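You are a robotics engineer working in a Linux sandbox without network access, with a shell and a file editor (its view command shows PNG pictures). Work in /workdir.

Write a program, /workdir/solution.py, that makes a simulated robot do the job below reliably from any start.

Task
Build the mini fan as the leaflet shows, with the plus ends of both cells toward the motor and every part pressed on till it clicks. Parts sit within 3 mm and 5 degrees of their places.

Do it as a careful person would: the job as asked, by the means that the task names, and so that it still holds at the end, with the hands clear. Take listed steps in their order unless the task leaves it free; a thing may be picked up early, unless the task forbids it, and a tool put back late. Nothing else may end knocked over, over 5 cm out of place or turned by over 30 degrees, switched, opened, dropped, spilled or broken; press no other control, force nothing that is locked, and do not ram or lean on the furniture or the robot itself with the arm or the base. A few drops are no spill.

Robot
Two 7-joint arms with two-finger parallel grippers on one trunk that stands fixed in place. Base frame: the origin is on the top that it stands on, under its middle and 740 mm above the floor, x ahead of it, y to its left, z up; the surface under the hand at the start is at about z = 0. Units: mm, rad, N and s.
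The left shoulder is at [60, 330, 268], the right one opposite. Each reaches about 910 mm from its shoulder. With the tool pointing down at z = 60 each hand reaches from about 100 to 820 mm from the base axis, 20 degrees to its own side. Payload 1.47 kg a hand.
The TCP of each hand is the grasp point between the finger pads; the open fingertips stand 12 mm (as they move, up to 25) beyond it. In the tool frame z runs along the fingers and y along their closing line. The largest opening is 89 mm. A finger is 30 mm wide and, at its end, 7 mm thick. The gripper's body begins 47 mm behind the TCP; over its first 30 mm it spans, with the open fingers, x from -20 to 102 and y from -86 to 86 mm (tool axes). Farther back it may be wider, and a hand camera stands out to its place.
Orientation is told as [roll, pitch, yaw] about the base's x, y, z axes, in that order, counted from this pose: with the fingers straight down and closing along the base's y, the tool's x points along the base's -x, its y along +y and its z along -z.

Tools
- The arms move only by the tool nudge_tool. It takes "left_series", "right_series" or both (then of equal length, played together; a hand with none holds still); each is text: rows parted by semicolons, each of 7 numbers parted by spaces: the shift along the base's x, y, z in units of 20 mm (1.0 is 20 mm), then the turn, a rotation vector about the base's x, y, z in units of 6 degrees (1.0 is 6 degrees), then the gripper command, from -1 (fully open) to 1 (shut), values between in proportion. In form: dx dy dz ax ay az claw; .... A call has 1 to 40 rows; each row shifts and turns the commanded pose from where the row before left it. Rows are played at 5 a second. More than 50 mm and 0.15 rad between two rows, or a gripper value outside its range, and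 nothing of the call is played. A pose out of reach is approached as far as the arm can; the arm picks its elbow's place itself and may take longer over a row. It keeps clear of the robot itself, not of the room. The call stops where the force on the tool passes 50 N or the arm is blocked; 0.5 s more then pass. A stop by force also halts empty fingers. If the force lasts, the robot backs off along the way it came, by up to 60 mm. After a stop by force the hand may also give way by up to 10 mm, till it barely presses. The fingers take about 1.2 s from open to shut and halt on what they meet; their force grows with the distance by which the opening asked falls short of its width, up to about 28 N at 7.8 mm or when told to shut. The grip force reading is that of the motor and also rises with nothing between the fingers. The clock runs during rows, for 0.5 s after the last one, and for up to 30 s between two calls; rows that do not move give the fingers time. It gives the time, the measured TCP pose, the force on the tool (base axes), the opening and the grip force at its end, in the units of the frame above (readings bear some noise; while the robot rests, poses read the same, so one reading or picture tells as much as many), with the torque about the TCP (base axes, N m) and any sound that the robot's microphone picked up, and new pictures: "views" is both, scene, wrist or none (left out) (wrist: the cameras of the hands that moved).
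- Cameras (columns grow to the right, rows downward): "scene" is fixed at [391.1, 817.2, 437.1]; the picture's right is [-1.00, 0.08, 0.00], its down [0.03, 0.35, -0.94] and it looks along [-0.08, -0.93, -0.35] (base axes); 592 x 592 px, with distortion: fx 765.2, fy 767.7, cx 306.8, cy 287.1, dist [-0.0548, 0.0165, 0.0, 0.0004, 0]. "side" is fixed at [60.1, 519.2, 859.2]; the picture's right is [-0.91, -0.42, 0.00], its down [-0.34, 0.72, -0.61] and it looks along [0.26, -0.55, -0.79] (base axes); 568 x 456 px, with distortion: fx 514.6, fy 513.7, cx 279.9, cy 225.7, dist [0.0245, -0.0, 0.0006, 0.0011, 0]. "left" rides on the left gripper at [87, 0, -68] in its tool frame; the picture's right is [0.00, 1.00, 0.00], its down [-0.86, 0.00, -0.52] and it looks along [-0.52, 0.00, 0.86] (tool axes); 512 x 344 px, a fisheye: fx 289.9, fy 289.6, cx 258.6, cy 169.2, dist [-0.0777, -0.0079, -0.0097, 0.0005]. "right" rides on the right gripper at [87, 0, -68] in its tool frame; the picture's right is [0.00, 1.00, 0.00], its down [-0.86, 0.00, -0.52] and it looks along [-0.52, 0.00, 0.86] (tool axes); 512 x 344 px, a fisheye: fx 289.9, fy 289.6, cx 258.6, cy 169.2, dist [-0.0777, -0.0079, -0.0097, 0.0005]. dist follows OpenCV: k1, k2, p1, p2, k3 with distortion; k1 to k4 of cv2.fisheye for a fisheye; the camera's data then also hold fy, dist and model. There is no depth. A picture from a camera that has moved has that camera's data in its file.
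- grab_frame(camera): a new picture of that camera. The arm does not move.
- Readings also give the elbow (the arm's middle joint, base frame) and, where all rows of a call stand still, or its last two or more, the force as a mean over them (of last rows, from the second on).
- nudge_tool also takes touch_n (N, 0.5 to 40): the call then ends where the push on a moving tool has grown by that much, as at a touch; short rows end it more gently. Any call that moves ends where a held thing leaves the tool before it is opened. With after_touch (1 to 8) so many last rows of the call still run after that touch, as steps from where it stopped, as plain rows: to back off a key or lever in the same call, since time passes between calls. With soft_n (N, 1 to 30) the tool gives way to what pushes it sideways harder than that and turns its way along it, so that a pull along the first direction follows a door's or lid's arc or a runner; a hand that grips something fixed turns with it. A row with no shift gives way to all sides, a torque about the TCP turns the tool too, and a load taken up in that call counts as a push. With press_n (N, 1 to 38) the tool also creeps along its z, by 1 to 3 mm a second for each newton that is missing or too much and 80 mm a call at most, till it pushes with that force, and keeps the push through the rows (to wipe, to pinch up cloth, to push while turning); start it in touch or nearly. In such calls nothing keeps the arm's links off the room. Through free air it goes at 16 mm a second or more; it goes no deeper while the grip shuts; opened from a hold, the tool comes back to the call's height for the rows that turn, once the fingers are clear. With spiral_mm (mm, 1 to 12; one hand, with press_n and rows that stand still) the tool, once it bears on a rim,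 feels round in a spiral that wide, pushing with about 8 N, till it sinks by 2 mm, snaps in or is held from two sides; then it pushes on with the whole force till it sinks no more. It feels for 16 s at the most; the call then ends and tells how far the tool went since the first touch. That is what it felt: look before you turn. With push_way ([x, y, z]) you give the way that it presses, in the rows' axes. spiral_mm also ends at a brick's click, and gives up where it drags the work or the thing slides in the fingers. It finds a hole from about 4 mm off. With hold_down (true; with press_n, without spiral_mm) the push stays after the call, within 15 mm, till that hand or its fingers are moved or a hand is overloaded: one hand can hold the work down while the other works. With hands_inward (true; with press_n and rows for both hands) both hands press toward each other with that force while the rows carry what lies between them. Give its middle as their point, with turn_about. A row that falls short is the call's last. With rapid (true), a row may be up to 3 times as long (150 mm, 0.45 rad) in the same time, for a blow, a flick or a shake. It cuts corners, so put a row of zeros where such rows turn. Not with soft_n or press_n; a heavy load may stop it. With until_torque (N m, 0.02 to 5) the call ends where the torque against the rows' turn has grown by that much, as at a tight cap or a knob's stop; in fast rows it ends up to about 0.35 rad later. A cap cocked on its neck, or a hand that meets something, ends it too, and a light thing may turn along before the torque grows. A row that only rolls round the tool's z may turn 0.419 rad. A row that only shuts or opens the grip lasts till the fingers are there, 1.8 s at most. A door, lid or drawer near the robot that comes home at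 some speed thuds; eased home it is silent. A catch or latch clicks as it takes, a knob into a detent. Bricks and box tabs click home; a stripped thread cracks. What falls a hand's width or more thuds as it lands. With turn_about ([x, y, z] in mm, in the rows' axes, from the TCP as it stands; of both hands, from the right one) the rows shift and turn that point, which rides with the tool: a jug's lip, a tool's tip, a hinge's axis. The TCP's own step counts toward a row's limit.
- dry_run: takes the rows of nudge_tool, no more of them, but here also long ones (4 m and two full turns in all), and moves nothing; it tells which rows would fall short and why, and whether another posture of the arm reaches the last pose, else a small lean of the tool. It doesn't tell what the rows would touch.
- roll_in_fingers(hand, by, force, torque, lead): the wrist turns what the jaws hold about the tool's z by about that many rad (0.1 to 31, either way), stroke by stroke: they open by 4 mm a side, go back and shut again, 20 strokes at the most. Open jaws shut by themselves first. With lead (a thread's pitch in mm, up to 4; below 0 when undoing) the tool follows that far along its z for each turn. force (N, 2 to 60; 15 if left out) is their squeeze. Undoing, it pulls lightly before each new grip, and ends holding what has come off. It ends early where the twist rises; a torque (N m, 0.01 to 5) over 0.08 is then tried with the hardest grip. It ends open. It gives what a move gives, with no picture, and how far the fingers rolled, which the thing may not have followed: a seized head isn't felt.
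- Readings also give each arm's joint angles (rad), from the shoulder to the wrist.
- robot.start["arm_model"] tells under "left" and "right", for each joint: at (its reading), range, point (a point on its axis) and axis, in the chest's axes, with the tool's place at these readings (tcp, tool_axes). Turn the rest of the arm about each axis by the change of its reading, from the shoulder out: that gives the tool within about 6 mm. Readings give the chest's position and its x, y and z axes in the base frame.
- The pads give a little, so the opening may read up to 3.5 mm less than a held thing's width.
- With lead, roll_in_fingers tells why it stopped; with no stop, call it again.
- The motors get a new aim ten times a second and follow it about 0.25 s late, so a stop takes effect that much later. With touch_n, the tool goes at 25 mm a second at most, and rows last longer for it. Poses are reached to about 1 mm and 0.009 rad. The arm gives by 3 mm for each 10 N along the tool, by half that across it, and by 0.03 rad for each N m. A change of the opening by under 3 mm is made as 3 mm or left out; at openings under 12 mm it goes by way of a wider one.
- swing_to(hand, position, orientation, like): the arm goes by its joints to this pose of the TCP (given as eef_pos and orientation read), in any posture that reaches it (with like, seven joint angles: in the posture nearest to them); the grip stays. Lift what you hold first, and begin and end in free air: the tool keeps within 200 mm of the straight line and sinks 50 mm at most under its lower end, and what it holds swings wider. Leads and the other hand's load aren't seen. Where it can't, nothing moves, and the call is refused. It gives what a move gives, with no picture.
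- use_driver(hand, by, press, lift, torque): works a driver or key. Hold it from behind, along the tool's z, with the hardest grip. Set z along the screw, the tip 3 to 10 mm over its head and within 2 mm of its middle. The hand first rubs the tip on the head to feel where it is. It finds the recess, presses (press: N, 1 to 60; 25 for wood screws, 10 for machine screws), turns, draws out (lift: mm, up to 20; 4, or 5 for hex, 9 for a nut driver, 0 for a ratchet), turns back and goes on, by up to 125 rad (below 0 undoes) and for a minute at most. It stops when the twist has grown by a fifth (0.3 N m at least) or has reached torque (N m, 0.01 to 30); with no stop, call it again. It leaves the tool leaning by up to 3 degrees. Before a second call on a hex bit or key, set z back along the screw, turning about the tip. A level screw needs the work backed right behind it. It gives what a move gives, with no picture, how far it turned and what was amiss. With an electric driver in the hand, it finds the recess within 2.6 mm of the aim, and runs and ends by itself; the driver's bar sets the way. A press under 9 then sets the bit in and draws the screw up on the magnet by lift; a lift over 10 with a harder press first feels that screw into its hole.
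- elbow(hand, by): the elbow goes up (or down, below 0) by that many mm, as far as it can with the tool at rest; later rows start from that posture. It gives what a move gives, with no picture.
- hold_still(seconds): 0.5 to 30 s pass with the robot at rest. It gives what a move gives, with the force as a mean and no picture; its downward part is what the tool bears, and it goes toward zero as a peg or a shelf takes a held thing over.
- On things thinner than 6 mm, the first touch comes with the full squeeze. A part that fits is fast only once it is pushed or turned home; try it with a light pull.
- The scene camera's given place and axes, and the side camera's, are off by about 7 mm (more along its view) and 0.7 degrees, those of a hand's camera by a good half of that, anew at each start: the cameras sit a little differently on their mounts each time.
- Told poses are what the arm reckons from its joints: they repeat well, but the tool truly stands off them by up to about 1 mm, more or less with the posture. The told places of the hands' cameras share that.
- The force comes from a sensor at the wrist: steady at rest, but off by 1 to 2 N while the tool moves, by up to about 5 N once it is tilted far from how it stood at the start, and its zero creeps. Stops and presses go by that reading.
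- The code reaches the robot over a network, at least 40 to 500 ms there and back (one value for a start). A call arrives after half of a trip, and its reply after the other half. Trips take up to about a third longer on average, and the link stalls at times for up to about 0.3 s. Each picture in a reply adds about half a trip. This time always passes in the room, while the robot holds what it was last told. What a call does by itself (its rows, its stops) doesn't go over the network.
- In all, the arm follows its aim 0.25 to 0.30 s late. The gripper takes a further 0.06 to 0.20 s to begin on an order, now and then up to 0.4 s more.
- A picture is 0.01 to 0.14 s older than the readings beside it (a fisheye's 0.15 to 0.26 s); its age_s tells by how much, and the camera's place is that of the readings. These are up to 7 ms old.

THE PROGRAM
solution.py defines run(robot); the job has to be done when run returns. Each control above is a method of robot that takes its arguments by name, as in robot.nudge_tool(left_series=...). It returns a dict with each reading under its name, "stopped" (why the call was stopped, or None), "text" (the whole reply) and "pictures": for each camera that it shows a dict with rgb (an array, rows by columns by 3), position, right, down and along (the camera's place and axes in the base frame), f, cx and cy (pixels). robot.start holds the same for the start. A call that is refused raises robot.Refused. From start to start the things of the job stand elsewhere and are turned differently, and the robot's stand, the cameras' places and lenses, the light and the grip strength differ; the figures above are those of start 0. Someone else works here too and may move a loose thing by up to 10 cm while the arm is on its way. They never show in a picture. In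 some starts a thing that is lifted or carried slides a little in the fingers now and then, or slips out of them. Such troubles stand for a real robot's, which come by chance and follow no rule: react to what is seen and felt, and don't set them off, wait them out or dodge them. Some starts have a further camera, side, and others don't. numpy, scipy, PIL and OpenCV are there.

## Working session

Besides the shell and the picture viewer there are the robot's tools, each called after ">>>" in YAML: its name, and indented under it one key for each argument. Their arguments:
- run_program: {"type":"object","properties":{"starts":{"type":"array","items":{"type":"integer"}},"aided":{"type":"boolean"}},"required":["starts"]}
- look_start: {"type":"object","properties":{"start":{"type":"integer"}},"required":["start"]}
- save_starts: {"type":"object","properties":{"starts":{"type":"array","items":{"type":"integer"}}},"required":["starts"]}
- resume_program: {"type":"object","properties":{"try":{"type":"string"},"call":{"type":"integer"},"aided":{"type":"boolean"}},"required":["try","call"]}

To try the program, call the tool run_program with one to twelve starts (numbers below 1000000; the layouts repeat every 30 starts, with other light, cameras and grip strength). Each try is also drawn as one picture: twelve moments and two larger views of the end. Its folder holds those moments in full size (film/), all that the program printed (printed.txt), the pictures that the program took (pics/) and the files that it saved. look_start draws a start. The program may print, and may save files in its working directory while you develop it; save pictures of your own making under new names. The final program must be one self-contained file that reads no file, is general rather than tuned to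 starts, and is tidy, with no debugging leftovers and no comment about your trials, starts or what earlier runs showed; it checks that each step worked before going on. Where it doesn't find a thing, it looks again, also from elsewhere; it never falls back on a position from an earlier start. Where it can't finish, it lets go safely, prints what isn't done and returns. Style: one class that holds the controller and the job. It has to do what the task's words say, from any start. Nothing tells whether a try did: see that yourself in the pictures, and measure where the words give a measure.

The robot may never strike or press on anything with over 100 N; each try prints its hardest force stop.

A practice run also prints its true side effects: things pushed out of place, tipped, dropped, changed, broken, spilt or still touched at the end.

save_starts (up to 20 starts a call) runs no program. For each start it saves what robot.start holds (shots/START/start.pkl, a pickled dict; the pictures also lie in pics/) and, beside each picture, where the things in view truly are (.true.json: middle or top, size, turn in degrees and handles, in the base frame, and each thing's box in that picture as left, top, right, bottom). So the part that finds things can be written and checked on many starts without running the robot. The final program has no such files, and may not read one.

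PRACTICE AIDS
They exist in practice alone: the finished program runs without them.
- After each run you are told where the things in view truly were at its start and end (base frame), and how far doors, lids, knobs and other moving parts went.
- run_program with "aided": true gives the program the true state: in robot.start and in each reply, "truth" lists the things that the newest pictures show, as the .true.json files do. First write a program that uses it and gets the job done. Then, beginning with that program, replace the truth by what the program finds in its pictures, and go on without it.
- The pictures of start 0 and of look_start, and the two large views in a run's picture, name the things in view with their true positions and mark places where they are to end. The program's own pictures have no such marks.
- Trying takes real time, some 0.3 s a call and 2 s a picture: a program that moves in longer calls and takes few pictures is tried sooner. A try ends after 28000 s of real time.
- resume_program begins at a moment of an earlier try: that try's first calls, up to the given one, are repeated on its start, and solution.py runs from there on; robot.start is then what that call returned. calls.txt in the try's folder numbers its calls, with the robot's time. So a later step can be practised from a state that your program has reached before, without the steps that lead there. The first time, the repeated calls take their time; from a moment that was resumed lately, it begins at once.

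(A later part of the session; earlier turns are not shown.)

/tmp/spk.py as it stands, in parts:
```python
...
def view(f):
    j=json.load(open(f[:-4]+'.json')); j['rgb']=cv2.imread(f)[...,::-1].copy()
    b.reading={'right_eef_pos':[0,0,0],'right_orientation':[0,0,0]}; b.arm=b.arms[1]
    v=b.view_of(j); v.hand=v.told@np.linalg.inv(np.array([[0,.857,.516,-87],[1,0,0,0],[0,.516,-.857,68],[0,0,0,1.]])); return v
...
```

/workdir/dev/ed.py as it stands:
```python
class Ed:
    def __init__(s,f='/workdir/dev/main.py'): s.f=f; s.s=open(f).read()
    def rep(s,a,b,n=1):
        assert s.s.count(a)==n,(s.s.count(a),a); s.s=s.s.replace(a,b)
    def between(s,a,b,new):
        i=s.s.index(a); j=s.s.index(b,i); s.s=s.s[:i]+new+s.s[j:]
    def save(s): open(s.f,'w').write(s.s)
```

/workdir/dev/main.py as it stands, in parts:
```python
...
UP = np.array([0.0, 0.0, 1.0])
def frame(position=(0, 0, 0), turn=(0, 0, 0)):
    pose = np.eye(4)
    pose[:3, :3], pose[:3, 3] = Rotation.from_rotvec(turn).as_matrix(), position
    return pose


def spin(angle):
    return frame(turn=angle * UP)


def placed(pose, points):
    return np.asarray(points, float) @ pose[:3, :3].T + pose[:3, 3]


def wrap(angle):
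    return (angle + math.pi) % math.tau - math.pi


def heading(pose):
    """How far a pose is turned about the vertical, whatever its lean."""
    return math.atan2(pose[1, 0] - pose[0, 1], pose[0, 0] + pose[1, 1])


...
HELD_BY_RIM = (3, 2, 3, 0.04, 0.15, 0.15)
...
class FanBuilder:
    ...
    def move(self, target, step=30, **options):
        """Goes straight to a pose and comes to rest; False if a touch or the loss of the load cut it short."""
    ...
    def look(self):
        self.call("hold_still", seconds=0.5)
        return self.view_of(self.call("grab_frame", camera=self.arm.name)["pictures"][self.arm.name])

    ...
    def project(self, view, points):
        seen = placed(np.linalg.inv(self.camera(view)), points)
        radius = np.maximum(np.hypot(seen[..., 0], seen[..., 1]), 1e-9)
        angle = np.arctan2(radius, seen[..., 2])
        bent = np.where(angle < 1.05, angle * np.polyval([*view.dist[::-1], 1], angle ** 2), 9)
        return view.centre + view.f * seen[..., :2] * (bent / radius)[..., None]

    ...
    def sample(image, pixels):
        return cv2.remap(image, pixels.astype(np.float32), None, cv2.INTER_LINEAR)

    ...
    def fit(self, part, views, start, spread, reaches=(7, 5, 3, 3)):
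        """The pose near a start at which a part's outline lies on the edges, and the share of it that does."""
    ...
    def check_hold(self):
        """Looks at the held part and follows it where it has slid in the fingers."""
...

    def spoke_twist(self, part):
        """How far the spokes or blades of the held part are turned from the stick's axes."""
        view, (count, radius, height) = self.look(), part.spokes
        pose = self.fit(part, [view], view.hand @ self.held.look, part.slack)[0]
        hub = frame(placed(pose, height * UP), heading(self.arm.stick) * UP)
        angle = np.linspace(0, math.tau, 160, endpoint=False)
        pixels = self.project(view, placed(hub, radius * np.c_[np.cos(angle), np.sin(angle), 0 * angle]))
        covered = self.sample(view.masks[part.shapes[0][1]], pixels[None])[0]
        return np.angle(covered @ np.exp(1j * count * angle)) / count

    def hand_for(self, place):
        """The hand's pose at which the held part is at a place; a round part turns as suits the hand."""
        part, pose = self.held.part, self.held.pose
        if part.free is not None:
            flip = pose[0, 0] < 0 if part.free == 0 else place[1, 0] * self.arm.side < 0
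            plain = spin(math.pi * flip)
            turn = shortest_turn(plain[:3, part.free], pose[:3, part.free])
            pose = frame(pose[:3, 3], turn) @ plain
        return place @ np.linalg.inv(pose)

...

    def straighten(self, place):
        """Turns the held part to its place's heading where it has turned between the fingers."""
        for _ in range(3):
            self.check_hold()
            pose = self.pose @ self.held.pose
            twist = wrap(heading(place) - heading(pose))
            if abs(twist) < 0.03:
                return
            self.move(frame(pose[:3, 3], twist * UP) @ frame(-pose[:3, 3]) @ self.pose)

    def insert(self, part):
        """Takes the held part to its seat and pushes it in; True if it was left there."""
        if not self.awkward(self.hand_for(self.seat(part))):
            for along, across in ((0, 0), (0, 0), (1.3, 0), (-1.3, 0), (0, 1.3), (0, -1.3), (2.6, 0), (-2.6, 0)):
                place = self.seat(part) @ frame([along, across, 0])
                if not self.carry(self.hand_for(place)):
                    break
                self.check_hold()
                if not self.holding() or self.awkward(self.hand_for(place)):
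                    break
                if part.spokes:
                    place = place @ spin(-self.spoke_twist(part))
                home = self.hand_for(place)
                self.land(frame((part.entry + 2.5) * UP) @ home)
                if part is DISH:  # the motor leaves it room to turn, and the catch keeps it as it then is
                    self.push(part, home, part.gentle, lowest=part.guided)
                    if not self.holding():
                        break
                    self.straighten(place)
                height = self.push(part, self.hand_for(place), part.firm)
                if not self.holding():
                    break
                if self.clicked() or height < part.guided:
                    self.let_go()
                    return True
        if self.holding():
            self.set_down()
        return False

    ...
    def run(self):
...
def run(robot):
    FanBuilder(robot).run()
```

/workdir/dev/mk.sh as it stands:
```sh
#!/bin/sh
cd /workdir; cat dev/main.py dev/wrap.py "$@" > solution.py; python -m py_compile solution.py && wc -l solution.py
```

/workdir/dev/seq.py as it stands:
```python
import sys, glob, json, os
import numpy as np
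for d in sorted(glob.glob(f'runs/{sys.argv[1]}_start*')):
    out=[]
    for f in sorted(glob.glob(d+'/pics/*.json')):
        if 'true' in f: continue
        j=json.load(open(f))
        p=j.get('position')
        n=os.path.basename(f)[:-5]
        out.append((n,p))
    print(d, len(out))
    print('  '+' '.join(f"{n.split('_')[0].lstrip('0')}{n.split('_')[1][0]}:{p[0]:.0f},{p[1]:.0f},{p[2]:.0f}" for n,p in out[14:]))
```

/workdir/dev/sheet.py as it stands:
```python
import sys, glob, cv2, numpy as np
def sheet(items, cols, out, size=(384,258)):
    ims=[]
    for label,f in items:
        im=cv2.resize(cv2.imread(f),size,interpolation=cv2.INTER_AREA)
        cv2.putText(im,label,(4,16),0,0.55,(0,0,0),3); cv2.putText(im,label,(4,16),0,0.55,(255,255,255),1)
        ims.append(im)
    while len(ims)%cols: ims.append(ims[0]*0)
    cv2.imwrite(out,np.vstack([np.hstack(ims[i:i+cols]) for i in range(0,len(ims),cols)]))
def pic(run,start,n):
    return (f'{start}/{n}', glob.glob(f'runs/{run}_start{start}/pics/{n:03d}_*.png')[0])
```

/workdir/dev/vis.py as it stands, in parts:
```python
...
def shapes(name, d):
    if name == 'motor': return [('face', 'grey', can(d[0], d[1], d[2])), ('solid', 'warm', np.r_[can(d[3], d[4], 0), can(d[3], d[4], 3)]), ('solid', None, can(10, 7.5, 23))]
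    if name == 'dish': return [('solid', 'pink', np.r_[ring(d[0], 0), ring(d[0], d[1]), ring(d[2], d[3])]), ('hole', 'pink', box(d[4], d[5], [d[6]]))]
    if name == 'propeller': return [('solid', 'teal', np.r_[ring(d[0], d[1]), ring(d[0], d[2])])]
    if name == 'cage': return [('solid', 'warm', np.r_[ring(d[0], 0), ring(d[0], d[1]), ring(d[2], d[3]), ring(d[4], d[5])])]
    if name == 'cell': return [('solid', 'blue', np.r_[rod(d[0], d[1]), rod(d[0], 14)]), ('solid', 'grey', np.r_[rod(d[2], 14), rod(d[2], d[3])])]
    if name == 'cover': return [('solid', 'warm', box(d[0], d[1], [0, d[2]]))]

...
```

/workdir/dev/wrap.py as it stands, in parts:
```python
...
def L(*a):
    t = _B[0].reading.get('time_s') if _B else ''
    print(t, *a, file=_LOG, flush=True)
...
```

```bash
cd /workdir && cat dev/x_twist.py dev/x_yaw.py | head -70; grep -l "x_twist\|twisted" runs/*/solution.py | head -3; for r in $(ls runs | cut -d_ -f1 | sort -u); do f=$(ls -d runs/${r}_* | head -1); if grep -q "def TEST" $f/solution.py 2>/dev/null; then echo $r $(grep -m1 -B1 -A0 "^# practice" $f/solution.py | tail -1); fi; done
```

```text
# practice only: puts the dish on twisted, then stops
import zlib
def TEST(b):
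    rng = np.random.default_rng(zlib.crc32(np.array(b.robot.start['left_joint angles']).tobytes()))
    ch = b.check_hold; n = [0]; build = b.build_in
    def check():
        ch()
        if b.held.part is DISH and not n[0]:
            n[0] = 1; a = math.radians(rng.choice([-12, -9, -7, -4, 0, 4, 7, 9, 12])); print('TWIST', round(math.degrees(a))); L('TWIST', round(math.degrees(a)))
            b.held.pose = b.held.pose @ spin(a); b.held.look = b.held.look @ spin(a)
    b.check_hold = check
    def short(part):
        if part is PROPELLER: raise RuntimeError('end of test')
        build(part)
    b.build_in = short
    b.run()

def TEST(b):
    hf, gr = b.hand_for, b.grasps
    def hand_for(place):
        n = b.held.part.name
        return hf(place @ spin(math.radians({'propeller': 36, 'cage': 11}.get(n, 0))))
    def grasps(part, pose):
        g = gr(part, pose)
        if part.name == 'first cell':
            g = [(frame(pose[:3, 3], [0, -0.3, 0]) @ frame(-pose[:3, 3]) @ frame([0, 0, 0.5]) @ h, o) for h, o in g]
        return g
    b.hand_for, b.grasps, b.awkward = hand_for, grasps, lambda h: tilt(h) > 0.2
    b.run()
runs/033_start63/solution.py
runs/033_start64/solution.py
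runs/033_start67/solution.py
018
019
021
022 # practice only: lets go of parts at a random point of their first carry
023 # practice only: lays each part down wrongly before it is built in
024 # practice only: lays each part down wrongly before it is built in
025 # practice only: topples the motor and rolls a cell away
026 # practice only: topples the motor and rolls a cell away
027 # practice only: lets go of parts at a random point of their first carry
031
032
033 # practice only: puts the dish on twisted, then stops
034 # practice only: puts the dish on twisted, then stops
038 # practice only: takes the cage with a turned hand, then stops
040 # practice only: lays a cell on the table behind the shoulders, then fits it
041 # practice only: lays a cell on the table behind the shoulders, then fits it
042 # practice only: lays a cell on the table behind the shoulders, then fits it
046 # practice only: rolls a cell off the board toward the trunk, then fits it
047 # practice only: rolls a cell off the board toward the trunk, then fits it
051 # practice only: rolls a cell off the board toward the trunk, then fits it
052 # practice only: rolls a cell off the board toward the trunk, then fits it
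053 # practice only: lets cells go just over the holder, a little off their seats
054 # practice only: lets cells go just over the holder, a little off their seats
064 # practice only: lets go of parts over their seats
065 # practice only: lets go of parts over their seats
```

```bash
cd /workdir && python - <<'EOF'
import sys; sys.path.insert(0,'dev')
from ed import Ed
e=Ed()
e.between('''    def spoke_twist(self, part):''','''    def hand_for(self, place):''','')
e.between('''    def straighten(self, place):''','''    def insert(self, part):''','''    def twist(self, part):
        """How far the held part is turned from the stick's axes; a round one by its spokes or blades."""
        ahead = heading(self.arm.stick)
        if not part.spokes:
            self.check_hold()
            return wrap(heading(self.pose @ self.held.pose) - ahead)
        view, (count, radius, height) = self.look(), part.spokes
        pose = self.fit(part, [view], view.hand @ self.held.look, part.slack)[0]
        angle = np.linspace(0, math.tau, 160, endpoint=False)
        circle = radius * np.c_[np.cos(angle), np.sin(angle), 0 * angle]
        pixels = self.project(view, placed(frame(placed(pose, height * UP), ahead * UP), circle))
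        covered = self.sample(view.masks[part.shapes[0][1]], pixels[None])[0]
        return np.angle(covered @ np.exp(1j * count * angle)) / count

    def straighten(self, part):
        """Turns the held part about its own axis until it is square with the stick."""
        for _ in range(3):
            twist = self.twist(part)
            middle = (self.pose @ self.held.pose)[:3, 3]
            if abs(twist) < 0.03 or not self.move(frame(middle, -twist * UP) @ frame(-middle) @ self.pose):
                return

''')
e.rep('''                if part.spokes:
                    place = place @ spin(-self.spoke_twist(part))
                home = self.hand_for(place)
''','''                home = self.hand_for(place)
''')
e.rep('''                if part is DISH:  # the motor leaves it room to turn, and the catch keeps it as it then is
''','''                if part.slack is HELD_BY_RIM:  # it can turn in the fingers, and its catch keeps it as it then is
''')
e.rep("self.straighten(place)","self.straighten(part)")
e.save()
EOF
sed -n '/def insert/,/def press/p' dev/main.py
cat > dev/x_turn.py <<'EOF'

# practice only: takes the round parts with a turned hand, then stops
import zlib
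def TEST(b):
    rng = np.random.default_rng(zlib.crc32(np.array(b.robot.start['left_joint angles']).tobytes()))
    pick = b.pick; build = b.build_in; tw = b.twist
    def turned(part, pose):
        if part.spokes:
            a = rng.uniform(-0.6, 0.6); L('TURNED', part.name, round(math.degrees(a)))
            g = b.grasps
            def grasps(part, pose):
                o = g(part, pose)[0]; c = pose[:3, 3]
                o.hand = frame(c, a * UP) @ frame(-c) @ o.hand
                return [o]
            b.grasps = grasps
            r = pick(part, pose); b.grasps = g
            return r
        return pick(part, pose)
    def twist(part):
        t = tw(part); L('TWIST', part.name, round(math.degrees(t), 1)); return t
    def short(part):
        if len(b.done) >= 4: raise RuntimeError('end of test')
        build(part)
    b.pick = turned; b.build_in = short; b.twist = twist
    b.run()
EOF
dev/mk.sh dev/x_turn.py
```

```text
    def insert(self, part):
        """Takes the held part to its seat and pushes it in; True if it was left there."""
        if not self.awkward(self.hand_for(self.seat(part))):
            for along, across in ((0, 0), (0, 0), (1.3, 0), (-1.3, 0), (0, 1.3), (0, -1.3), (2.6, 0), (-2.6, 0)):
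                place = self.seat(part) @ frame([along, across, 0])
                if not self.carry(self.hand_for(place)):
                    break
                self.check_hold()
                if not self.holding() or self.awkward(self.hand_for(place)):
                    break
                home = self.hand_for(place)
                self.land(frame((part.entry + 2.5) * UP) @ home)
                if part.slack is HELD_BY_RIM:  # it can turn in the fingers, and its catch keeps it as it then is
                    self.push(part, home, part.gentle, lowest=part.guided)
                    if not self.holding():
                        break
                    self.straighten(part)
                height = self.push(part, self.hand_for(place), part.firm)
                if not self.holding():
                    break
                if self.clicked() or height < part.guided:
                    self.let_go()
                    return True
        if self.holding():
            self.set_down()
        return False

    def press(self, part):
1208 solution.py
```

>>> run_program:
  starts: [167,10,11,12,13,14,15,16]
  aided: true

```text
start 167: the program ran to its end; ended at 319 s after 290 calls; force stops 0; side effects: none; picture: runs/067_start167/film.png
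truly, at the start (base frame, mm): fan motor middle [280.0, -145.0, 42.0], turned -90.0 degrees; guard dish middle [285.0, -220.0, 31.0], turned -90.0 degrees; fan propeller middle [370.0, -140.0, 41.0], turned -90.0 degrees; guard cage middle [385.0, -220.0, 36.0], turned -90.0 degrees; blue cell middle [265.0, 230.0, 32.0], turned -90.0 degrees; blue cell middle [315.0, 230.0, 32.0], turned -90.0 degrees; battery cover middle [420.0, 230.0, 35.0], turned -90.0 degrees; fan stick middle [357.0, 45.0, 38.0], turned -90.0 degrees; mini fan board middle [350.0, 25.0, 21.0], turned -90.0 degrees; mini fan leaflet middle [631.0, 63.0, 133.0], turned -91.0 degrees
truly, at the end (base frame, mm): fan motor middle [351.0, -36.0, 45.0], turned -91.0 degrees; guard dish middle [351.0, -36.0, 47.0], turned -90.0 degrees; fan propeller middle [351.0, -36.0, 61.0], turned -91.0 degrees; guard cage middle [351.0, -36.0, 60.0], turned -90.0 degrees; blue cell middle [265.0, 230.0, 32.0], turned -90.0 degrees; blue cell middle [315.0, 230.0, 32.0], turned -90.0 degrees; battery cover middle [420.0, 230.0, 35.0], turned -90.0 degrees
Stopped: end of test. Not fitted: first cell, second cell, cover

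start 10: the program ran to its end; ended at 377 s after 297 calls; force stops 0; side effects: none; picture: runs/067_start10/film.png
truly, at the start (base frame, mm): fan motor middle [280.0, -195.0, 42.0], turned -90.0 degrees; guard dish middle [285.0, -270.0, 31.0], turned -90.0 degrees; fan propeller middle [370.0, -190.0, 41.0], turned -90.0 degrees; guard cage middle [385.0, -270.0, 36.0], turned -90.0 degrees; blue cell middle [265.0, 180.0, 32.0], turned -90.0 degrees; blue cell middle [315.0, 180.0, 32.0], turned -90.0 degrees; battery cover middle [420.0, 180.0, 35.0], turned -90.0 degrees; fan stick middle [357.0, -5.0, 38.0], turned -90.0 degrees; mini fan board middle [350.0, -25.0, 21.0], turned -90.0 degrees; mini fan leaflet middle [618.0, -61.0, 133.0], turned -88.0 degrees
truly, at the end (base frame, mm): fan motor middle [352.0, -86.0, 45.0], turned -90.0 degrees; guard dish middle [352.0, -86.0, 47.0], turned -90.0 degrees; fan propeller middle [352.0, -86.0, 61.0], turned -89.0 degrees; guard cage middle [352.0, -86.0, 60.0], turned -67.0 degrees; blue cell middle [265.0, 180.0, 32.0], turned -90.0 degrees; blue cell middle [315.0, 180.0, 32.0], turned -90.0 degrees; battery cover middle [420.0, 180.0, 35.0], turned -90.0 degrees
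Stopped: end of test. Not fitted: first cell, second cell, cover

start 11: the program ran to its end; ended at 338 s after 278 calls; force stops 0; side effects: none; picture: runs/067_start11/film.png
truly, at the start (base frame, mm): fan motor middle [280.0, -145.0, 42.0], turned -90.0 degrees; guard dish middle [285.0, -220.0, 31.0], turned -90.0 degrees; fan propeller middle [370.0, -140.0, 41.0], turned -90.0 degrees; guard cage middle [385.0, -220.0, 36.0], turned -90.0 degrees; blue cell middle [265.0, 230.0, 32.0], turned -90.0 degrees; blue cell middle [315.0, 230.0, 32.0], turned -90.0 degrees; battery cover middle [420.0, 230.0, 35.0], turned -90.0 degrees; fan stick middle [357.0, 45.0, 38.0], turned -90.0 degrees; mini fan board middle [350.0, 25.0, 21.0], turned -90.0 degrees; mini fan leaflet middle [613.0, 21.0, 133.0], turned -91.0 degrees
truly, at the end (base frame, mm): fan motor middle [352.0, -36.0, 45.0], turned -91.0 degrees; guard dish middle [352.0, -36.0, 47.0], turned -90.0 degrees; fan propeller middle [352.0, -36.0, 61.0], turned -91.0 degrees; guard cage middle [352.0, -36.0, 60.0], turned -112.0 degrees; blue cell middle [265.0, 230.0, 32.0], turned -90.0 degrees; blue cell middle [315.0, 230.0, 32.0], turned -90.0 degrees; battery cover middle [420.0, 230.0, 35.0], turned -90.0 degrees
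Stopped: end of test. Not fitted: first cell, second cell, cover

start 12: the program ran to its end; ended at 323 s after 285 calls; force stops 0; side effects: none; picture: runs/067_start12/film.png
truly, at the start (base frame, mm): fan motor middle [280.0, -145.0, 42.0], turned -90.0 degrees; guard dish middle [285.0, -220.0, 31.0], turned -90.0 degrees; fan propeller middle [370.0, -140.0, 41.0], turned -90.0 degrees; guard cage middle [385.0, -220.0, 36.0], turned -90.0 degrees; blue cell middle [265.0, 230.0, 32.0], turned -90.0 degrees; blue cell middle [315.0, 230.0, 32.0], turned -90.0 degrees; battery cover middle [420.0, 230.0, 35.0], turned -90.0 degrees; fan stick middle [357.0, 45.0, 38.0], turned -90.0 degrees; mini fan board middle [350.0, 25.0, 21.0], turned -90.0 degrees; mini fan leaflet middle [625.0, 76.0, 133.0], turned -89.0 degrees
truly, at the end (base frame, mm): fan motor middle [352.0, -36.0, 45.0], turned -90.0 degrees; guard dish middle [352.0, -36.0, 47.0], turned -90.0 degrees; fan propeller middle [352.0, -36.0, 61.0], turned -89.0 degrees; guard cage middle [352.0, -36.0, 60.0], turned -112.0 degrees; blue cell middle [265.0, 230.0, 32.0], turned -90.0 degrees; blue cell middle [315.0, 230.0, 32.0], turned -90.0 degrees; battery cover middle [420.0, 230.0, 35.0], turned -90.0 degrees
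Stopped: end of test. Not fitted: first cell, second cell, cover

start 13: the program ran to its end; ended at 368 s after 290 calls; force stops 0; side effects: none; picture: runs/067_start13/film.png
truly, at the start (base frame, mm): fan motor middle [230.0, -145.0, 42.0], turned -90.0 degrees; guard dish middle [235.0, -220.0, 31.0], turned -90.0 degrees; fan propeller middle [320.0, -140.0, 41.0], turned -90.0 degrees; guard cage middle [335.0, -220.0, 36.0], turned -90.0 degrees; blue cell middle [215.0, 230.0, 32.0], turned -90.0 degrees; blue cell middle [265.0, 230.0, 32.0], turned -90.0 degrees; battery cover middle [370.0, 230.0, 35.0], turned -90.0 degrees; fan stick middle [307.0, 45.0, 38.0], turned -90.0 degrees; mini fan leaflet middle [572.0, 36.0, 133.0], turned -89.0 degrees; mini fan board middle [300.0, 25.0, 21.0], turned -90.0 degrees
truly, at the end (base frame, mm): fan motor middle [303.0, -37.0, 45.0], turned -89.0 degrees; guard dish middle [303.0, -37.0, 47.0], turned -90.0 degrees; fan propeller middle [303.0, -37.0, 61.0], turned -89.0 degrees; guard cage middle [303.0, -37.0, 60.0], turned -67.0 degrees; blue cell middle [215.0, 230.0, 32.0], turned -90.0 degrees; blue cell middle [265.0, 230.0, 32.0], turned -90.0 degrees; battery cover middle [370.0, 230.0, 35.0], turned -90.0 degrees
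Stopped: end of test. Not fitted: first cell, second cell, cover

start 14: the program ran to its end; ended at 405 s after 307 calls; force stops 0; side effects: none; picture: runs/067_start14/film.png
truly, at the start (base frame, mm): fan motor middle [280.0, -145.0, 42.0], turned -90.0 degrees; guard dish middle [285.0, -220.0, 31.0], turned -90.0 degrees; fan propeller middle [370.0, -140.0, 41.0], turned -90.0 degrees; guard cage middle [385.0, -220.0, 36.0], turned -90.0 degrees; blue cell middle [265.0, 230.0, 32.0], turned -90.0 degrees; blue cell middle [315.0, 230.0, 32.0], turned -90.0 degrees; battery cover middle [420.0, 230.0, 35.0], turned -90.0 degrees; fan stick middle [357.0, 45.0, 38.0], turned -90.0 degrees; mini fan leaflet middle [619.0, 40.0, 133.0], turned -91.0 degrees; mini fan board middle [350.0, 25.0, 21.0], turned -90.0 degrees
truly, at the end (base frame, mm): fan motor middle [353.0, -36.0, 45.0], turned -90.0 degrees; guard dish middle [353.0, -36.0, 47.0], turned -89.0 degrees; fan propeller middle [353.0, -36.0, 61.0], turned -91.0 degrees; guard cage middle [353.0, -36.0, 60.0], turned -69.0 degrees; blue cell middle [265.0, 230.0, 32.0], turned -90.0 degrees; blue cell middle [315.0, 230.0, 32.0], turned -90.0 degrees; battery cover middle [420.0, 230.0, 35.0], turned -90.0 degrees
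Stopped: end of test. Not fitted: first cell, second cell, cover

start 15: the program ran to its end; ended at 413 s after 286 calls; force stops 0; side effects: none; picture: runs/067_start15/film.png
truly, at the start (base frame, mm): fan motor middle [230.0, -95.0, 42.0], turned -90.0 degrees; guard dish middle [235.0, -170.0, 31.0], turned -90.0 degrees; fan propeller middle [320.0, -90.0, 41.0], turned -90.0 degrees; guard cage middle [335.0, -170.0, 36.0], turned -90.0 degrees; blue cell middle [215.0, 280.0, 32.0], turned -90.0 degrees; blue cell middle [265.0, 280.0, 32.0], turned -90.0 degrees; battery cover middle [370.0, 280.0, 35.0], turned -90.0 degrees; mini fan leaflet middle [566.0, 85.0, 133.0], turned -89.0 degrees; fan stick middle [307.0, 95.0, 38.0], turned -90.0 degrees; mini fan board middle [300.0, 75.0, 21.0], turned -90.0 degrees
truly, at the end (base frame, mm): fan motor middle [303.0, 13.0, 45.0], turned -90.0 degrees; guard dish middle [303.0, 13.0, 47.0], turned -89.0 degrees; fan propeller middle [303.0, 13.0, 61.0], turned -90.0 degrees; guard cage middle [303.0, 13.0, 60.0], turned -114.0 degrees; blue cell middle [215.0, 280.0, 32.0], turned -90.0 degrees; blue cell middle [265.0, 280.0, 32.0], turned -90.0 degrees; battery cover middle [370.0, 280.0, 35.0], turned -90.0 degrees
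Stopped: end of test. Not fitted: first cell, second cell, cover

start 16: the program ran to its end; ended at 326 s after 292 calls; force stops 0; side effects: none; picture: runs/067_start16/film.png
truly, at the start (base frame, mm): fan motor middle [280.0, -145.0, 42.0], turned -90.0 degrees; guard dish middle [285.0, -220.0, 31.0], turned -90.0 degrees; fan propeller middle [370.0, -140.0, 41.0], turned -90.0 degrees; guard cage middle [385.0, -220.0, 36.0], turned -90.0 degrees; blue cell middle [265.0, 230.0, 32.0], turned -90.0 degrees; blue cell middle [315.0, 230.0, 32.0], turned -90.0 degrees; battery cover middle [420.0, 230.0, 35.0], turned -90.0 degrees; fan stick middle [357.0, 45.0, 38.0], turned -90.0 degrees; mini fan board middle [350.0, 25.0, 21.0], turned -90.0 degrees; mini fan leaflet middle [620.0, 63.0, 133.0], turned -91.0 degrees
truly, at the end (base frame, mm): fan motor middle [352.0, -37.0, 45.0], turned -90.0 degrees; guard dish middle [352.0, -37.0, 47.0], turned -90.0 degrees; fan propeller middle [352.0, -37.0, 61.0], turned -91.0 degrees; guard cage middle [352.0, -37.0, 60.0], turned -90.0 degrees; blue cell middle [265.0, 230.0, 32.0], turned -90.0 degrees; blue cell middle [315.0, 230.0, 32.0], turned -90.0 degrees; battery cover middle [420.0, 230.0, 35.0], turned -90.0 degrees
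Stopped: end of test. Not fitted: first cell, second cell, cover
```

```bash
cd /workdir && for s in 167 10 11 12 13 14 15 16; do echo "$s $(grep -E 'TURNED|TWIST|press |insert .*False|push .* 22 =>' runs/067_start$s/log.txt | sed -E 's/^[0-9.]+ //; s/~[0-9]+//; s/P\([^)]*\) 22 => ([-0-9.]+).*/\1/; s/propeller/p/; s/cage/c/; s/dish/d/; s/=> None//' | tr '\n' ';')"; done
```

```text
167 push motor -0.21;TWIST d 0.1;press d  ;TURNED p 31;TWIST p -30.1;TWIST p 0.2;push p -0.11;TURNED c 3;TWIST c -3.2;TWIST c 0.1;push c -0.01;
10 push motor 11.09;push motor -0.11;TWIST d 0.0;press d  ;TURNED p 9;TWIST p -9.7;TWIST p 1.4;push p -0.02;TURNED c -29;TWIST c 6.8;TWIST c 0.2;push c -0.03;
11 push motor -0.10;TWIST d -0.3;press d  ;TURNED p 34;TWIST p -33.4;TWIST p -0.7;push p 0.19;TURNED c 26;TWIST c -4.0;TWIST c 0.4;push c 0.08;
12 push motor -0.01;TWIST d -0.2;press d  ;TURNED p -5;TWIST p 4.6;TWIST p 0.8;push p -0.22;TURNED c 17;TWIST c 5.7;TWIST c 0.0;push c -0.49;
13 push motor 10.90;push motor 1.40;TWIST d -0.1;press d  ;TURNED p -21;TWIST p 20.3;TWIST p 1.1;push p -0.31;TURNED c -31;TWIST c 8.6;TWIST c 0.3;push c -0.01;
14 push motor -0.00;TWIST d 0.4;press d  ;TURNED p -29;TWIST p 29.7;TWIST p 0.4;push p 0.19;TURNED c 4;insert c => False ;TURNED c -28;TWIST c -1.0;push c 0.29;
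15 push motor -0.10;TWIST d 0.0;press d  ;TURNED p 9;TWIST p -8.2;TWIST p -0.7;push p -0.32;TURNED c 23;TWIST c -1.3;push c -0.97;
16 push motor -0.01;TWIST d -0.3;press d  ;TURNED p 30;TWIST p -29.4;TWIST p 0.7;push p 0.10;TURNED c 5;TWIST c -4.8;TWIST c -0.2;push c -0.10;
```

```bash
cd /workdir && awk 'length>120' dev/main.py; cp dev/main.py solution.py && cp dev/main.py dev/main_v068.py && python -m py_compile solution.py
```

```text
(no output)
```

>>> run_program:
  starts: [172,173,174,175,176,177,178,179,180,181,182,183]

```text
start 172: the program ran to its end; ended at 580 s after 468 calls; force stops 0; side effects: none; picture: runs/068_start172/film.png
truly, at the start (base frame, mm): fan motor middle [280.0, -145.0, 42.0], turned -90.0 degrees; guard dish middle [285.0, -220.0, 31.0], turned -90.0 degrees; fan propeller middle [370.0, -140.0, 41.0], turned -90.0 degrees; guard cage middle [385.0, -220.0, 36.0], turned -90.0 degrees; blue cell middle [265.0, 230.0, 32.0], turned -90.0 degrees; blue cell middle [315.0, 230.0, 32.0], turned -90.0 degrees; battery cover middle [420.0, 230.0, 35.0], turned -90.0 degrees; mini fan leaflet middle [623.0, 43.0, 133.0], turned -93.0 degrees; fan stick middle [357.0, 45.0, 38.0], turned -90.0 degrees; mini fan board middle [350.0, 25.0, 21.0], turned -90.0 degrees
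truly, at the end (base frame, mm): fan motor middle [353.0, -36.0, 45.0], turned -90.0 degrees; guard dish middle [353.0, -36.0, 47.0], turned -90.0 degrees; fan propeller middle [353.0, -36.0, 61.0], turned -91.0 degrees; guard cage middle [353.0, -36.0, 60.0], turned -91.0 degrees; blue cell middle [361.0, 52.0, 44.0], turned -90.0 degrees; blue cell middle [361.0, 108.0, 45.0], turned -90.0 degrees; battery cover middle [361.0, 80.0, 45.0], turned -90.0 degrees
The fan is built: all seven parts have clicked.

start 173: the program ran to its end; ended at 663 s after 470 calls; force stops 0; side effects: none; picture: runs/068_start173/film.png
truly, at the start (base frame, mm): fan motor middle [280.0, -145.0, 42.0], turned -90.0 degrees; guard dish middle [285.0, -220.0, 31.0], turned -90.0 degrees; fan propeller middle [370.0, -140.0, 41.0], turned -90.0 degrees; guard cage middle [385.0, -220.0, 36.0], turned -90.0 degrees; blue cell middle [265.0, 230.0, 32.0], turned -90.0 degrees; blue cell middle [315.0, 230.0, 32.0], turned -90.0 degrees; battery cover middle [420.0, 230.0, 35.0], turned -90.0 degrees; fan stick middle [357.0, 45.0, 38.0], turned -90.0 degrees; mini fan leaflet middle [627.0, 57.0, 133.0], turned -92.0 degrees; mini fan board middle [350.0, 25.0, 21.0], turned -90.0 degrees
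truly, at the end (base frame, mm): fan motor middle [352.0, -37.0, 45.0], turned -90.0 degrees; guard dish middle [352.0, -37.0, 47.0], turned -91.0 degrees; fan propeller middle [352.0, -37.0, 61.0], turned -89.0 degrees; guard cage middle [352.0, -37.0, 60.0], turned -90.0 degrees; blue cell middle [360.0, 51.0, 44.0], turned -90.0 degrees; blue cell middle [360.0, 107.0, 45.0], turned -90.0 degrees; battery cover middle [360.0, 79.0, 45.0], turned -90.0 degrees
The fan is built: all seven parts have clicked.

start 174: the program ran to its end; ended at 692 s after 472 calls; force stops 0; side effects: none; picture: runs/068_start174/film.png
truly, at the start (base frame, mm): fan motor middle [280.0, -45.0, 42.0], turned -90.0 degrees; guard dish middle [285.0, -120.0, 31.0], turned -90.0 degrees; fan propeller middle [370.0, -40.0, 41.0], turned -90.0 degrees; guard cage middle [385.0, -120.0, 36.0], turned -90.0 degrees; blue cell middle [265.0, 330.0, 32.0], turned -90.0 degrees; blue cell middle [315.0, 330.0, 32.0], turned -90.0 degrees; battery cover middle [420.0, 330.0, 35.0], turned -90.0 degrees; fan stick middle [357.0, 145.0, 38.0], turned -90.0 degrees; mini fan leaflet middle [620.0, 146.0, 133.0], turned -87.0 degrees; mini fan board middle [350.0, 125.0, 21.0], turned -90.0 degrees
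truly, at the end (base frame, mm): fan motor middle [352.0, 64.0, 45.0], turned -89.0 degrees; guard dish middle [352.0, 64.0, 47.0], turned -90.0 degrees; fan propeller middle [352.0, 64.0, 61.0], turned -91.0 degrees; guard cage middle [352.0, 64.0, 60.0], turned -90.0 degrees; blue cell middle [360.0, 152.0, 45.0], turned -90.0 degrees; blue cell middle [360.0, 208.0, 45.0], turned -90.0 degrees; battery cover middle [360.0, 180.0, 45.0], turned -90.0 degrees
The fan is built: all seven parts have clicked.

start 175: the program ran to its end; ended at 639 s after 529 calls; force stops 0; side effects: none; picture: runs/068_start175/film.png
truly, at the start (base frame, mm): fan motor middle [280.0, -245.0, 42.0], turned -90.0 degrees; guard dish middle [285.0, -320.0, 31.0], turned -90.0 degrees; fan propeller middle [370.0, -240.0, 41.0], turned -90.0 degrees; guard cage middle [385.0, -320.0, 36.0], turned -90.0 degrees; blue cell middle [265.0, 130.0, 32.0], turned -90.0 degrees; blue cell middle [315.0, 130.0, 32.0], turned -90.0 degrees; battery cover middle [420.0, 130.0, 35.0], turned -90.0 degrees; fan stick middle [357.0, -55.0, 38.0], turned -90.0 degrees; mini fan board middle [350.0, -75.0, 21.0], turned -90.0 degrees; mini fan leaflet middle [617.0, -112.0, 133.0], turned -88.0 degrees
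truly, at the end (base frame, mm): fan motor middle [352.0, -136.0, 45.0], turned -90.0 degrees; guard dish middle [352.0, -136.0, 47.0], turned -91.0 degrees; fan propeller middle [352.0, -136.0, 61.0], turned -91.0 degrees; guard cage middle [352.0, -136.0, 60.0], turned -90.0 degrees; blue cell middle [360.0, -48.0, 45.0], turned -91.0 degrees; battery cover middle [360.0, -20.0, 45.0], turned -90.0 degrees
The fan is built: all seven parts have clicked.

start 176: the program ran to its end; ended at 663 s after 438 calls; force stops 0; side effects: none; picture: runs/068_start176/film.png
truly, at the start (base frame, mm): fan motor middle [230.0, -145.0, 42.0], turned -90.0 degrees; guard dish middle [235.0, -220.0, 31.0], turned -90.0 degrees; fan propeller middle [320.0, -140.0, 41.0], turned -90.0 degrees; guard cage middle [335.0, -220.0, 36.0], turned -90.0 degrees; blue cell middle [215.0, 230.0, 32.0], turned -90.0 degrees; blue cell middle [265.0, 230.0, 32.0], turned -90.0 degrees; battery cover middle [370.0, 230.0, 35.0], turned -90.0 degrees; fan stick middle [307.0, 45.0, 38.0], turned -90.0 degrees; mini fan leaflet middle [581.0, 39.0, 133.0], turned -92.0 degrees; mini fan board middle [300.0, 25.0, 21.0], turned -90.0 degrees
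truly, at the end (base frame, mm): fan motor middle [302.0, -36.0, 45.0], turned -90.0 degrees; guard dish middle [302.0, -36.0, 47.0], turned -90.0 degrees; fan propeller middle [302.0, -36.0, 61.0], turned -89.0 degrees; guard cage middle [302.0, -36.0, 60.0], turned -89.0 degrees; blue cell middle [309.0, 108.0, 45.0], turned -90.0 degrees; blue cell middle [310.0, 52.0, 44.0], turned -90.0 degrees; battery cover middle [309.0, 80.0, 45.0], turned -90.0 degrees
The fan is built: all seven parts have clicked.

start 177: the program ran to its end; ended at 592 s after 432 calls; force stops 0; side effects: none; picture: runs/068_start177/film.png
truly, at the start (base frame, mm): fan motor middle [280.0, -145.0, 42.0], turned -90.0 degrees; guard dish middle [285.0, -220.0, 31.0], turned -90.0 degrees; fan propeller middle [370.0, -140.0, 41.0], turned -90.0 degrees; guard cage middle [385.0, -220.0, 36.0], turned -90.0 degrees; blue cell middle [265.0, 230.0, 32.0], turned -90.0 degrees; blue cell middle [315.0, 230.0, 32.0], turned -90.0 degrees; battery cover middle [420.0, 230.0, 35.0], turned -90.0 degrees; fan stick middle [357.0, 45.0, 38.0], turned -90.0 degrees; mini fan board middle [350.0, 25.0, 21.0], turned -90.0 degrees; mini fan leaflet middle [631.0, 6.0, 133.0], turned -89.0 degrees
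truly, at the end (base frame, mm): fan motor middle [353.0, -36.0, 45.0], turned -90.0 degrees; guard dish middle [353.0, -36.0, 47.0], turned -91.0 degrees; fan propeller middle [353.0, -36.0, 61.0], turned -90.0 degrees; guard cage middle [353.0, -36.0, 60.0], turned -90.0 degrees; blue cell middle [360.0, 52.0, 44.0], turned -90.0 degrees; blue cell middle [360.0, 108.0, 44.0], turned -90.0 degrees; battery cover middle [360.0, 80.0, 45.0], turned -90.0 degrees
The fan is built: all seven parts have clicked.

start 178: the program ran to its end; ended at 567 s after 479 calls; force stops 0; side effects: none; picture: runs/068_start178/film.png
truly, at the start (base frame, mm): fan motor middle [280.0, -95.0, 42.0], turned -90.0 degrees; guard dish middle [285.0, -170.0, 31.0], turned -90.0 degrees; fan propeller middle [370.0, -90.0, 41.0], turned -90.0 degrees; guard cage middle [385.0, -170.0, 36.0], turned -90.0 degrees; blue cell middle [265.0, 280.0, 32.0], turned -90.0 degrees; blue cell middle [315.0, 280.0, 32.0], turned -90.0 degrees; battery cover middle [420.0, 280.0, 35.0], turned -90.0 degrees; mini fan leaflet middle [624.0, 93.0, 133.0], turned -89.0 degrees; fan stick middle [357.0, 95.0, 38.0], turned -90.0 degrees; mini fan board middle [350.0, 75.0, 21.0], turned -90.0 degrees
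truly, at the end (base frame, mm): fan motor middle [352.0, 14.0, 45.0], turned -90.0 degrees; guard dish middle [352.0, 14.0, 47.0], turned -91.0 degrees; fan propeller middle [352.0, 14.0, 61.0], turned -90.0 degrees; guard cage middle [352.0, 14.0, 60.0], turned -90.0 degrees; blue cell middle [360.0, 102.0, 45.0], turned -90.0 degrees; blue cell middle [360.0, 158.0, 44.0], turned -90.0 degrees; battery cover middle [360.0, 130.0, 45.0], turned -90.0 degrees
The fan is built: all seven parts have clicked.

start 179: the program ran to its end; ended at 814 s after 510 calls; force stops 0; side effects: none; picture: runs/068_start179/film.png
truly, at the start (base frame, mm): fan motor middle [280.0, -145.0, 42.0], turned -90.0 degrees; guard dish middle [285.0, -220.0, 31.0], turned -90.0 degrees; fan propeller middle [370.0, -140.0, 41.0], turned -90.0 degrees; guard cage middle [385.0, -220.0, 36.0], turned -90.0 degrees; blue cell middle [265.0, 230.0, 32.0], turned -90.0 degrees; blue cell middle [315.0, 230.0, 32.0], turned -90.0 degrees; battery cover middle [420.0, 230.0, 35.0], turned -90.0 degrees; fan stick middle [357.0, 45.0, 38.0], turned -90.0 degrees; mini fan board middle [350.0, 25.0, 21.0], turned -90.0 degrees; mini fan leaflet middle [626.0, 49.0, 133.0], turned -88.0 degrees
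truly, at the end (base frame, mm): fan motor middle [352.0, -36.0, 45.0], turned 90.0 degrees; guard dish middle [285.0, -220.0, 31.0], turned -90.0 degrees; fan propeller middle [370.0, -140.0, 41.0], turned -90.0 degrees; guard cage middle [385.0, -220.0, 36.0], turned -90.0 degrees; blue cell middle [265.0, 230.0, 32.0], turned -90.0 degrees; blue cell middle [315.0, 230.0, 32.0], turned -90.0 degrees; battery cover middle [420.0, 230.0, 35.0], turned -90.0 degrees
Stopped: the motor did not click home. Not fitted: motor, dish, propeller, cage, first cell, second cell, cover

start 180: the program ran to its end; ended at 577 s after 467 calls; force stops 0; side effects: none; picture: runs/068_start180/film.png
truly, at the start (base frame, mm): fan motor middle [230.0, -145.0, 42.0], turned -90.0 degrees; guard dish middle [235.0, -220.0, 31.0], turned -90.0 degrees; fan propeller middle [320.0, -140.0, 41.0], turned -90.0 degrees; guard cage middle [335.0, -220.0, 36.0], turned -90.0 degrees; blue cell middle [215.0, 230.0, 32.0], turned -90.0 degrees; blue cell middle [265.0, 230.0, 32.0], turned -90.0 degrees; battery cover middle [370.0, 230.0, 35.0], turned -90.0 degrees; fan stick middle [307.0, 45.0, 38.0], turned -90.0 degrees; mini fan leaflet middle [580.0, -24.0, 133.0], turned -90.0 degrees; mini fan board middle [300.0, 25.0, 21.0], turned -90.0 degrees
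truly, at the end (base frame, mm): fan motor middle [302.0, -36.0, 45.0], turned -90.0 degrees; guard dish middle [302.0, -36.0, 47.0], turned -91.0 degrees; fan propeller middle [302.0, -36.0, 61.0], turned -90.0 degrees; guard cage middle [302.0, -36.0, 60.0], turned -90.0 degrees; blue cell middle [311.0, 108.0, 45.0], turned -90.0 degrees; blue cell middle [310.0, 52.0, 45.0], turned -91.0 degrees; battery cover middle [310.0, 80.0, 45.0], turned -90.0 degrees
The fan is built: all seven parts have clicked.

start 181: the program ran to its end; ended at 616 s after 479 calls; force stops 0; side effects: none; picture: runs/068_start181/film.png
truly, at the start (base frame, mm): fan motor middle [280.0, -145.0, 42.0], turned -90.0 degrees; guard dish middle [285.0, -220.0, 31.0], turned -90.0 degrees; fan propeller middle [370.0, -140.0, 41.0], turned -90.0 degrees; guard cage middle [385.0, -220.0, 36.0], turned -90.0 degrees; blue cell middle [265.0, 230.0, 32.0], turned -90.0 degrees; blue cell middle [315.0, 230.0, 32.0], turned -90.0 degrees; battery cover middle [420.0, 230.0, 35.0], turned -90.0 degrees; fan stick middle [357.0, 45.0, 38.0], turned -90.0 degrees; mini fan board middle [350.0, 25.0, 21.0], turned -90.0 degrees; mini fan leaflet middle [629.0, -9.0, 133.0], turned -90.0 degrees
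truly, at the end (base frame, mm): fan motor middle [353.0, -36.0, 45.0], turned -89.0 degrees; guard dish middle [353.0, -36.0, 47.0], turned -90.0 degrees; fan propeller middle [353.0, -36.0, 61.0], turned -90.0 degrees; guard cage middle [353.0, -36.0, 60.0], turned -90.0 degrees; blue cell middle [361.0, 108.0, 45.0], turned -90.0 degrees; blue cell middle [360.0, 52.0, 44.0], turned -90.0 degrees; battery cover middle [361.0, 80.0, 45.0], turned -90.0 degrees
The fan is built: all seven parts have clicked.

start 182: the program ran to its end; ended at 581 s after 496 calls; force stops 0; side effects: none; picture: runs/068_start182/film.png
truly, at the start (base frame, mm): fan motor middle [280.0, -145.0, 42.0], turned -90.0 degrees; guard dish middle [285.0, -220.0, 31.0], turned -90.0 degrees; fan propeller middle [370.0, -140.0, 41.0], turned -90.0 degrees; guard cage middle [385.0, -220.0, 36.0], turned -90.0 degrees; blue cell middle [265.0, 230.0, 32.0], turned -90.0 degrees; blue cell middle [315.0, 230.0, 32.0], turned -90.0 degrees; battery cover middle [420.0, 230.0, 35.0], turned -90.0 degrees; fan stick middle [357.0, 45.0, 38.0], turned -90.0 degrees; mini fan board middle [350.0, 25.0, 21.0], turned -90.0 degrees; mini fan leaflet middle [623.0, 23.0, 133.0], turned -87.0 degrees
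truly, at the end (base frame, mm): fan motor middle [353.0, -37.0, 45.0], turned -90.0 degrees; guard dish middle [353.0, -37.0, 47.0], turned -90.0 degrees; fan propeller middle [353.0, -37.0, 61.0], turned -89.0 degrees; guard cage middle [353.0, -37.0, 60.0], turned -90.0 degrees; blue cell middle [360.0, 51.0, 45.0], turned -90.0 degrees; blue cell middle [360.0, 107.0, 45.0], turned -89.0 degrees; battery cover middle [360.0, 79.0, 45.0], turned -89.0 degrees
The fan is built: all seven parts have clicked.

start 183: the program ran to its end; ended at 650 s after 467 calls; force stops 0; side effects: none; picture: runs/068_start183/film.png
truly, at the start (base frame, mm): fan motor middle [280.0, -45.0, 42.0], turned -90.0 degrees; guard dish middle [285.0, -120.0, 31.0], turned -90.0 degrees; fan propeller middle [370.0, -40.0, 41.0], turned -90.0 degrees; guard cage middle [385.0, -120.0, 36.0], turned -90.0 degrees; blue cell middle [265.0, 330.0, 32.0], turned -90.0 degrees; blue cell middle [315.0, 330.0, 32.0], turned -90.0 degrees; battery cover middle [420.0, 330.0, 35.0], turned -90.0 degrees; fan stick middle [357.0, 145.0, 38.0], turned -90.0 degrees; mini fan board middle [350.0, 125.0, 21.0], turned -90.0 degrees; mini fan leaflet middle [626.0, 144.0, 133.0], turned -86.0 degrees
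truly, at the end (base frame, mm): fan motor middle [353.0, 64.0, 45.0], turned -89.0 degrees; guard dish middle [353.0, 64.0, 47.0], turned -90.0 degrees; fan propeller middle [353.0, 64.0, 61.0], turned -90.0 degrees; guard cage middle [353.0, 64.0, 60.0], turned -90.0 degrees; blue cell middle [360.0, 152.0, 44.0], turned -90.0 degrees; battery cover middle [360.0, 180.0, 45.0], turned -90.0 degrees
The fan is built: all seven parts have clicked.
```

```bash
cd /workdir && cmp solution.py dev/main.py && python dev/seq.py 068 | grep -A1 -E "start179" | cut -c1-2500; cat runs/068_start179/printed.txt
```

```text
runs/068_start179 100
  86r:358,125,188 90r:389,79,184 93r:432,80,140 97r:360,146,140 101r:288,80,140 104r:328,80,183 109r:280,-113,213 112r:281,-57,169 120r:281,-57,134 124r:282,-57,134 132r:183,-60,367 135r:279,-114,214 139r:280,-58,168 146r:284,-58,135 149r:284,-59,136 158r:183,-61,368 162r:335,-55,213 165r:339,3,169 169r:344,-10,213 176l:184,61,368 182l:362,-70,198 186l:355,70,214 192l:185,60,368 198r:183,-60,368 204r:359,103,198 209r:253,-19,213 212r:252,32,169 220r:346,-11,123 226r:183,-60,368 230r:250,-26,213 233r:252,33,169 241r:330,-20,123 247r:183,-60,368 250r:250,-26,214 254r:252,32,168 259r:336,-16,123 262r:336,-17,123 272r:183,-60,368 275r:240,0,214 279r:240,58,168 284r:242,75,123 287r:242,75,123 295r:183,-60,368 298r:300,-0,213 301r:304,59,169 311r:183,-60,368 314r:302,1,214 317r:303,58,168 325r:389,-9,124 328r:389,-9,124 341r:183,-60,367 344r:286,16,213 347r:288,75,168 355r:287,91,124 358r:287,91,124 365r:183,-61,368 369r:322,19,213 372r:323,77,169 377r:387,30,123 383r:183,-60,368 387r:322,19,213 390r:325,78,168 399r:183,-60,368 402r:323,20,213 406r:323,76,169 415r:183,-60,368 418r:322,19,214 421r:324,77,168 427r:390,36,123 430r:389,36,124 442r:183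,-60,368 446r:292,23,213 449r:296,82,169 455r:291,99,123 458r:291,99,123 474l:184,61,368 477l:455,-40,214 480l:463,-101,168 488l:361,-49,120 491l:361,-49,120 516r:183,-60,368 520r:419,49,214 523r:420,106,168 528r:419,105,135 531r:419,105,135 535r:353,51,170
Stopped: the motor did not click home. Not fitted: motor, dish, propeller, cage, first cell, second cell, cover
```

View /workdir/runs/068_start179/film.png

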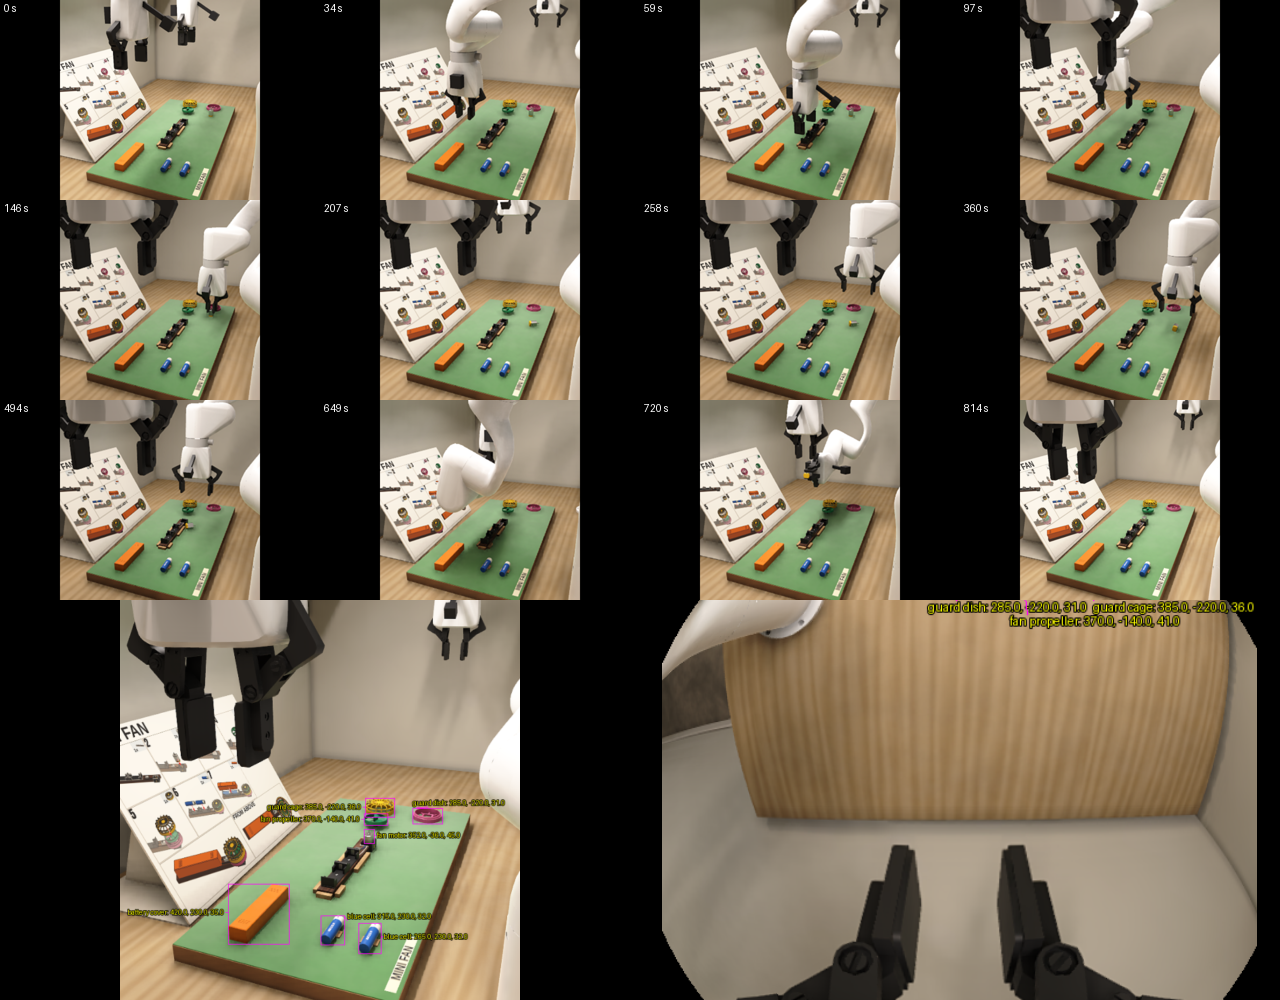

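```bash
cd /workdir && python - <<'EOF'
import sys; sys.path.insert(0,'dev')
from sheet import *
sheet([pic('068',179,n) for n in (120,124,135,146,149,158,165,169,209,212,220,233,241,254,259,262,279,284,287,298)],4,'m1.png',(384,258))
sheet([pic('068',179,n) for n in (301,317,325,328,347,355,358,369,372,377,390,406,421,427,430,449,455,458,480,491)],4,'m2.png',(384,258))
EOF
```

```text
(no output)
```

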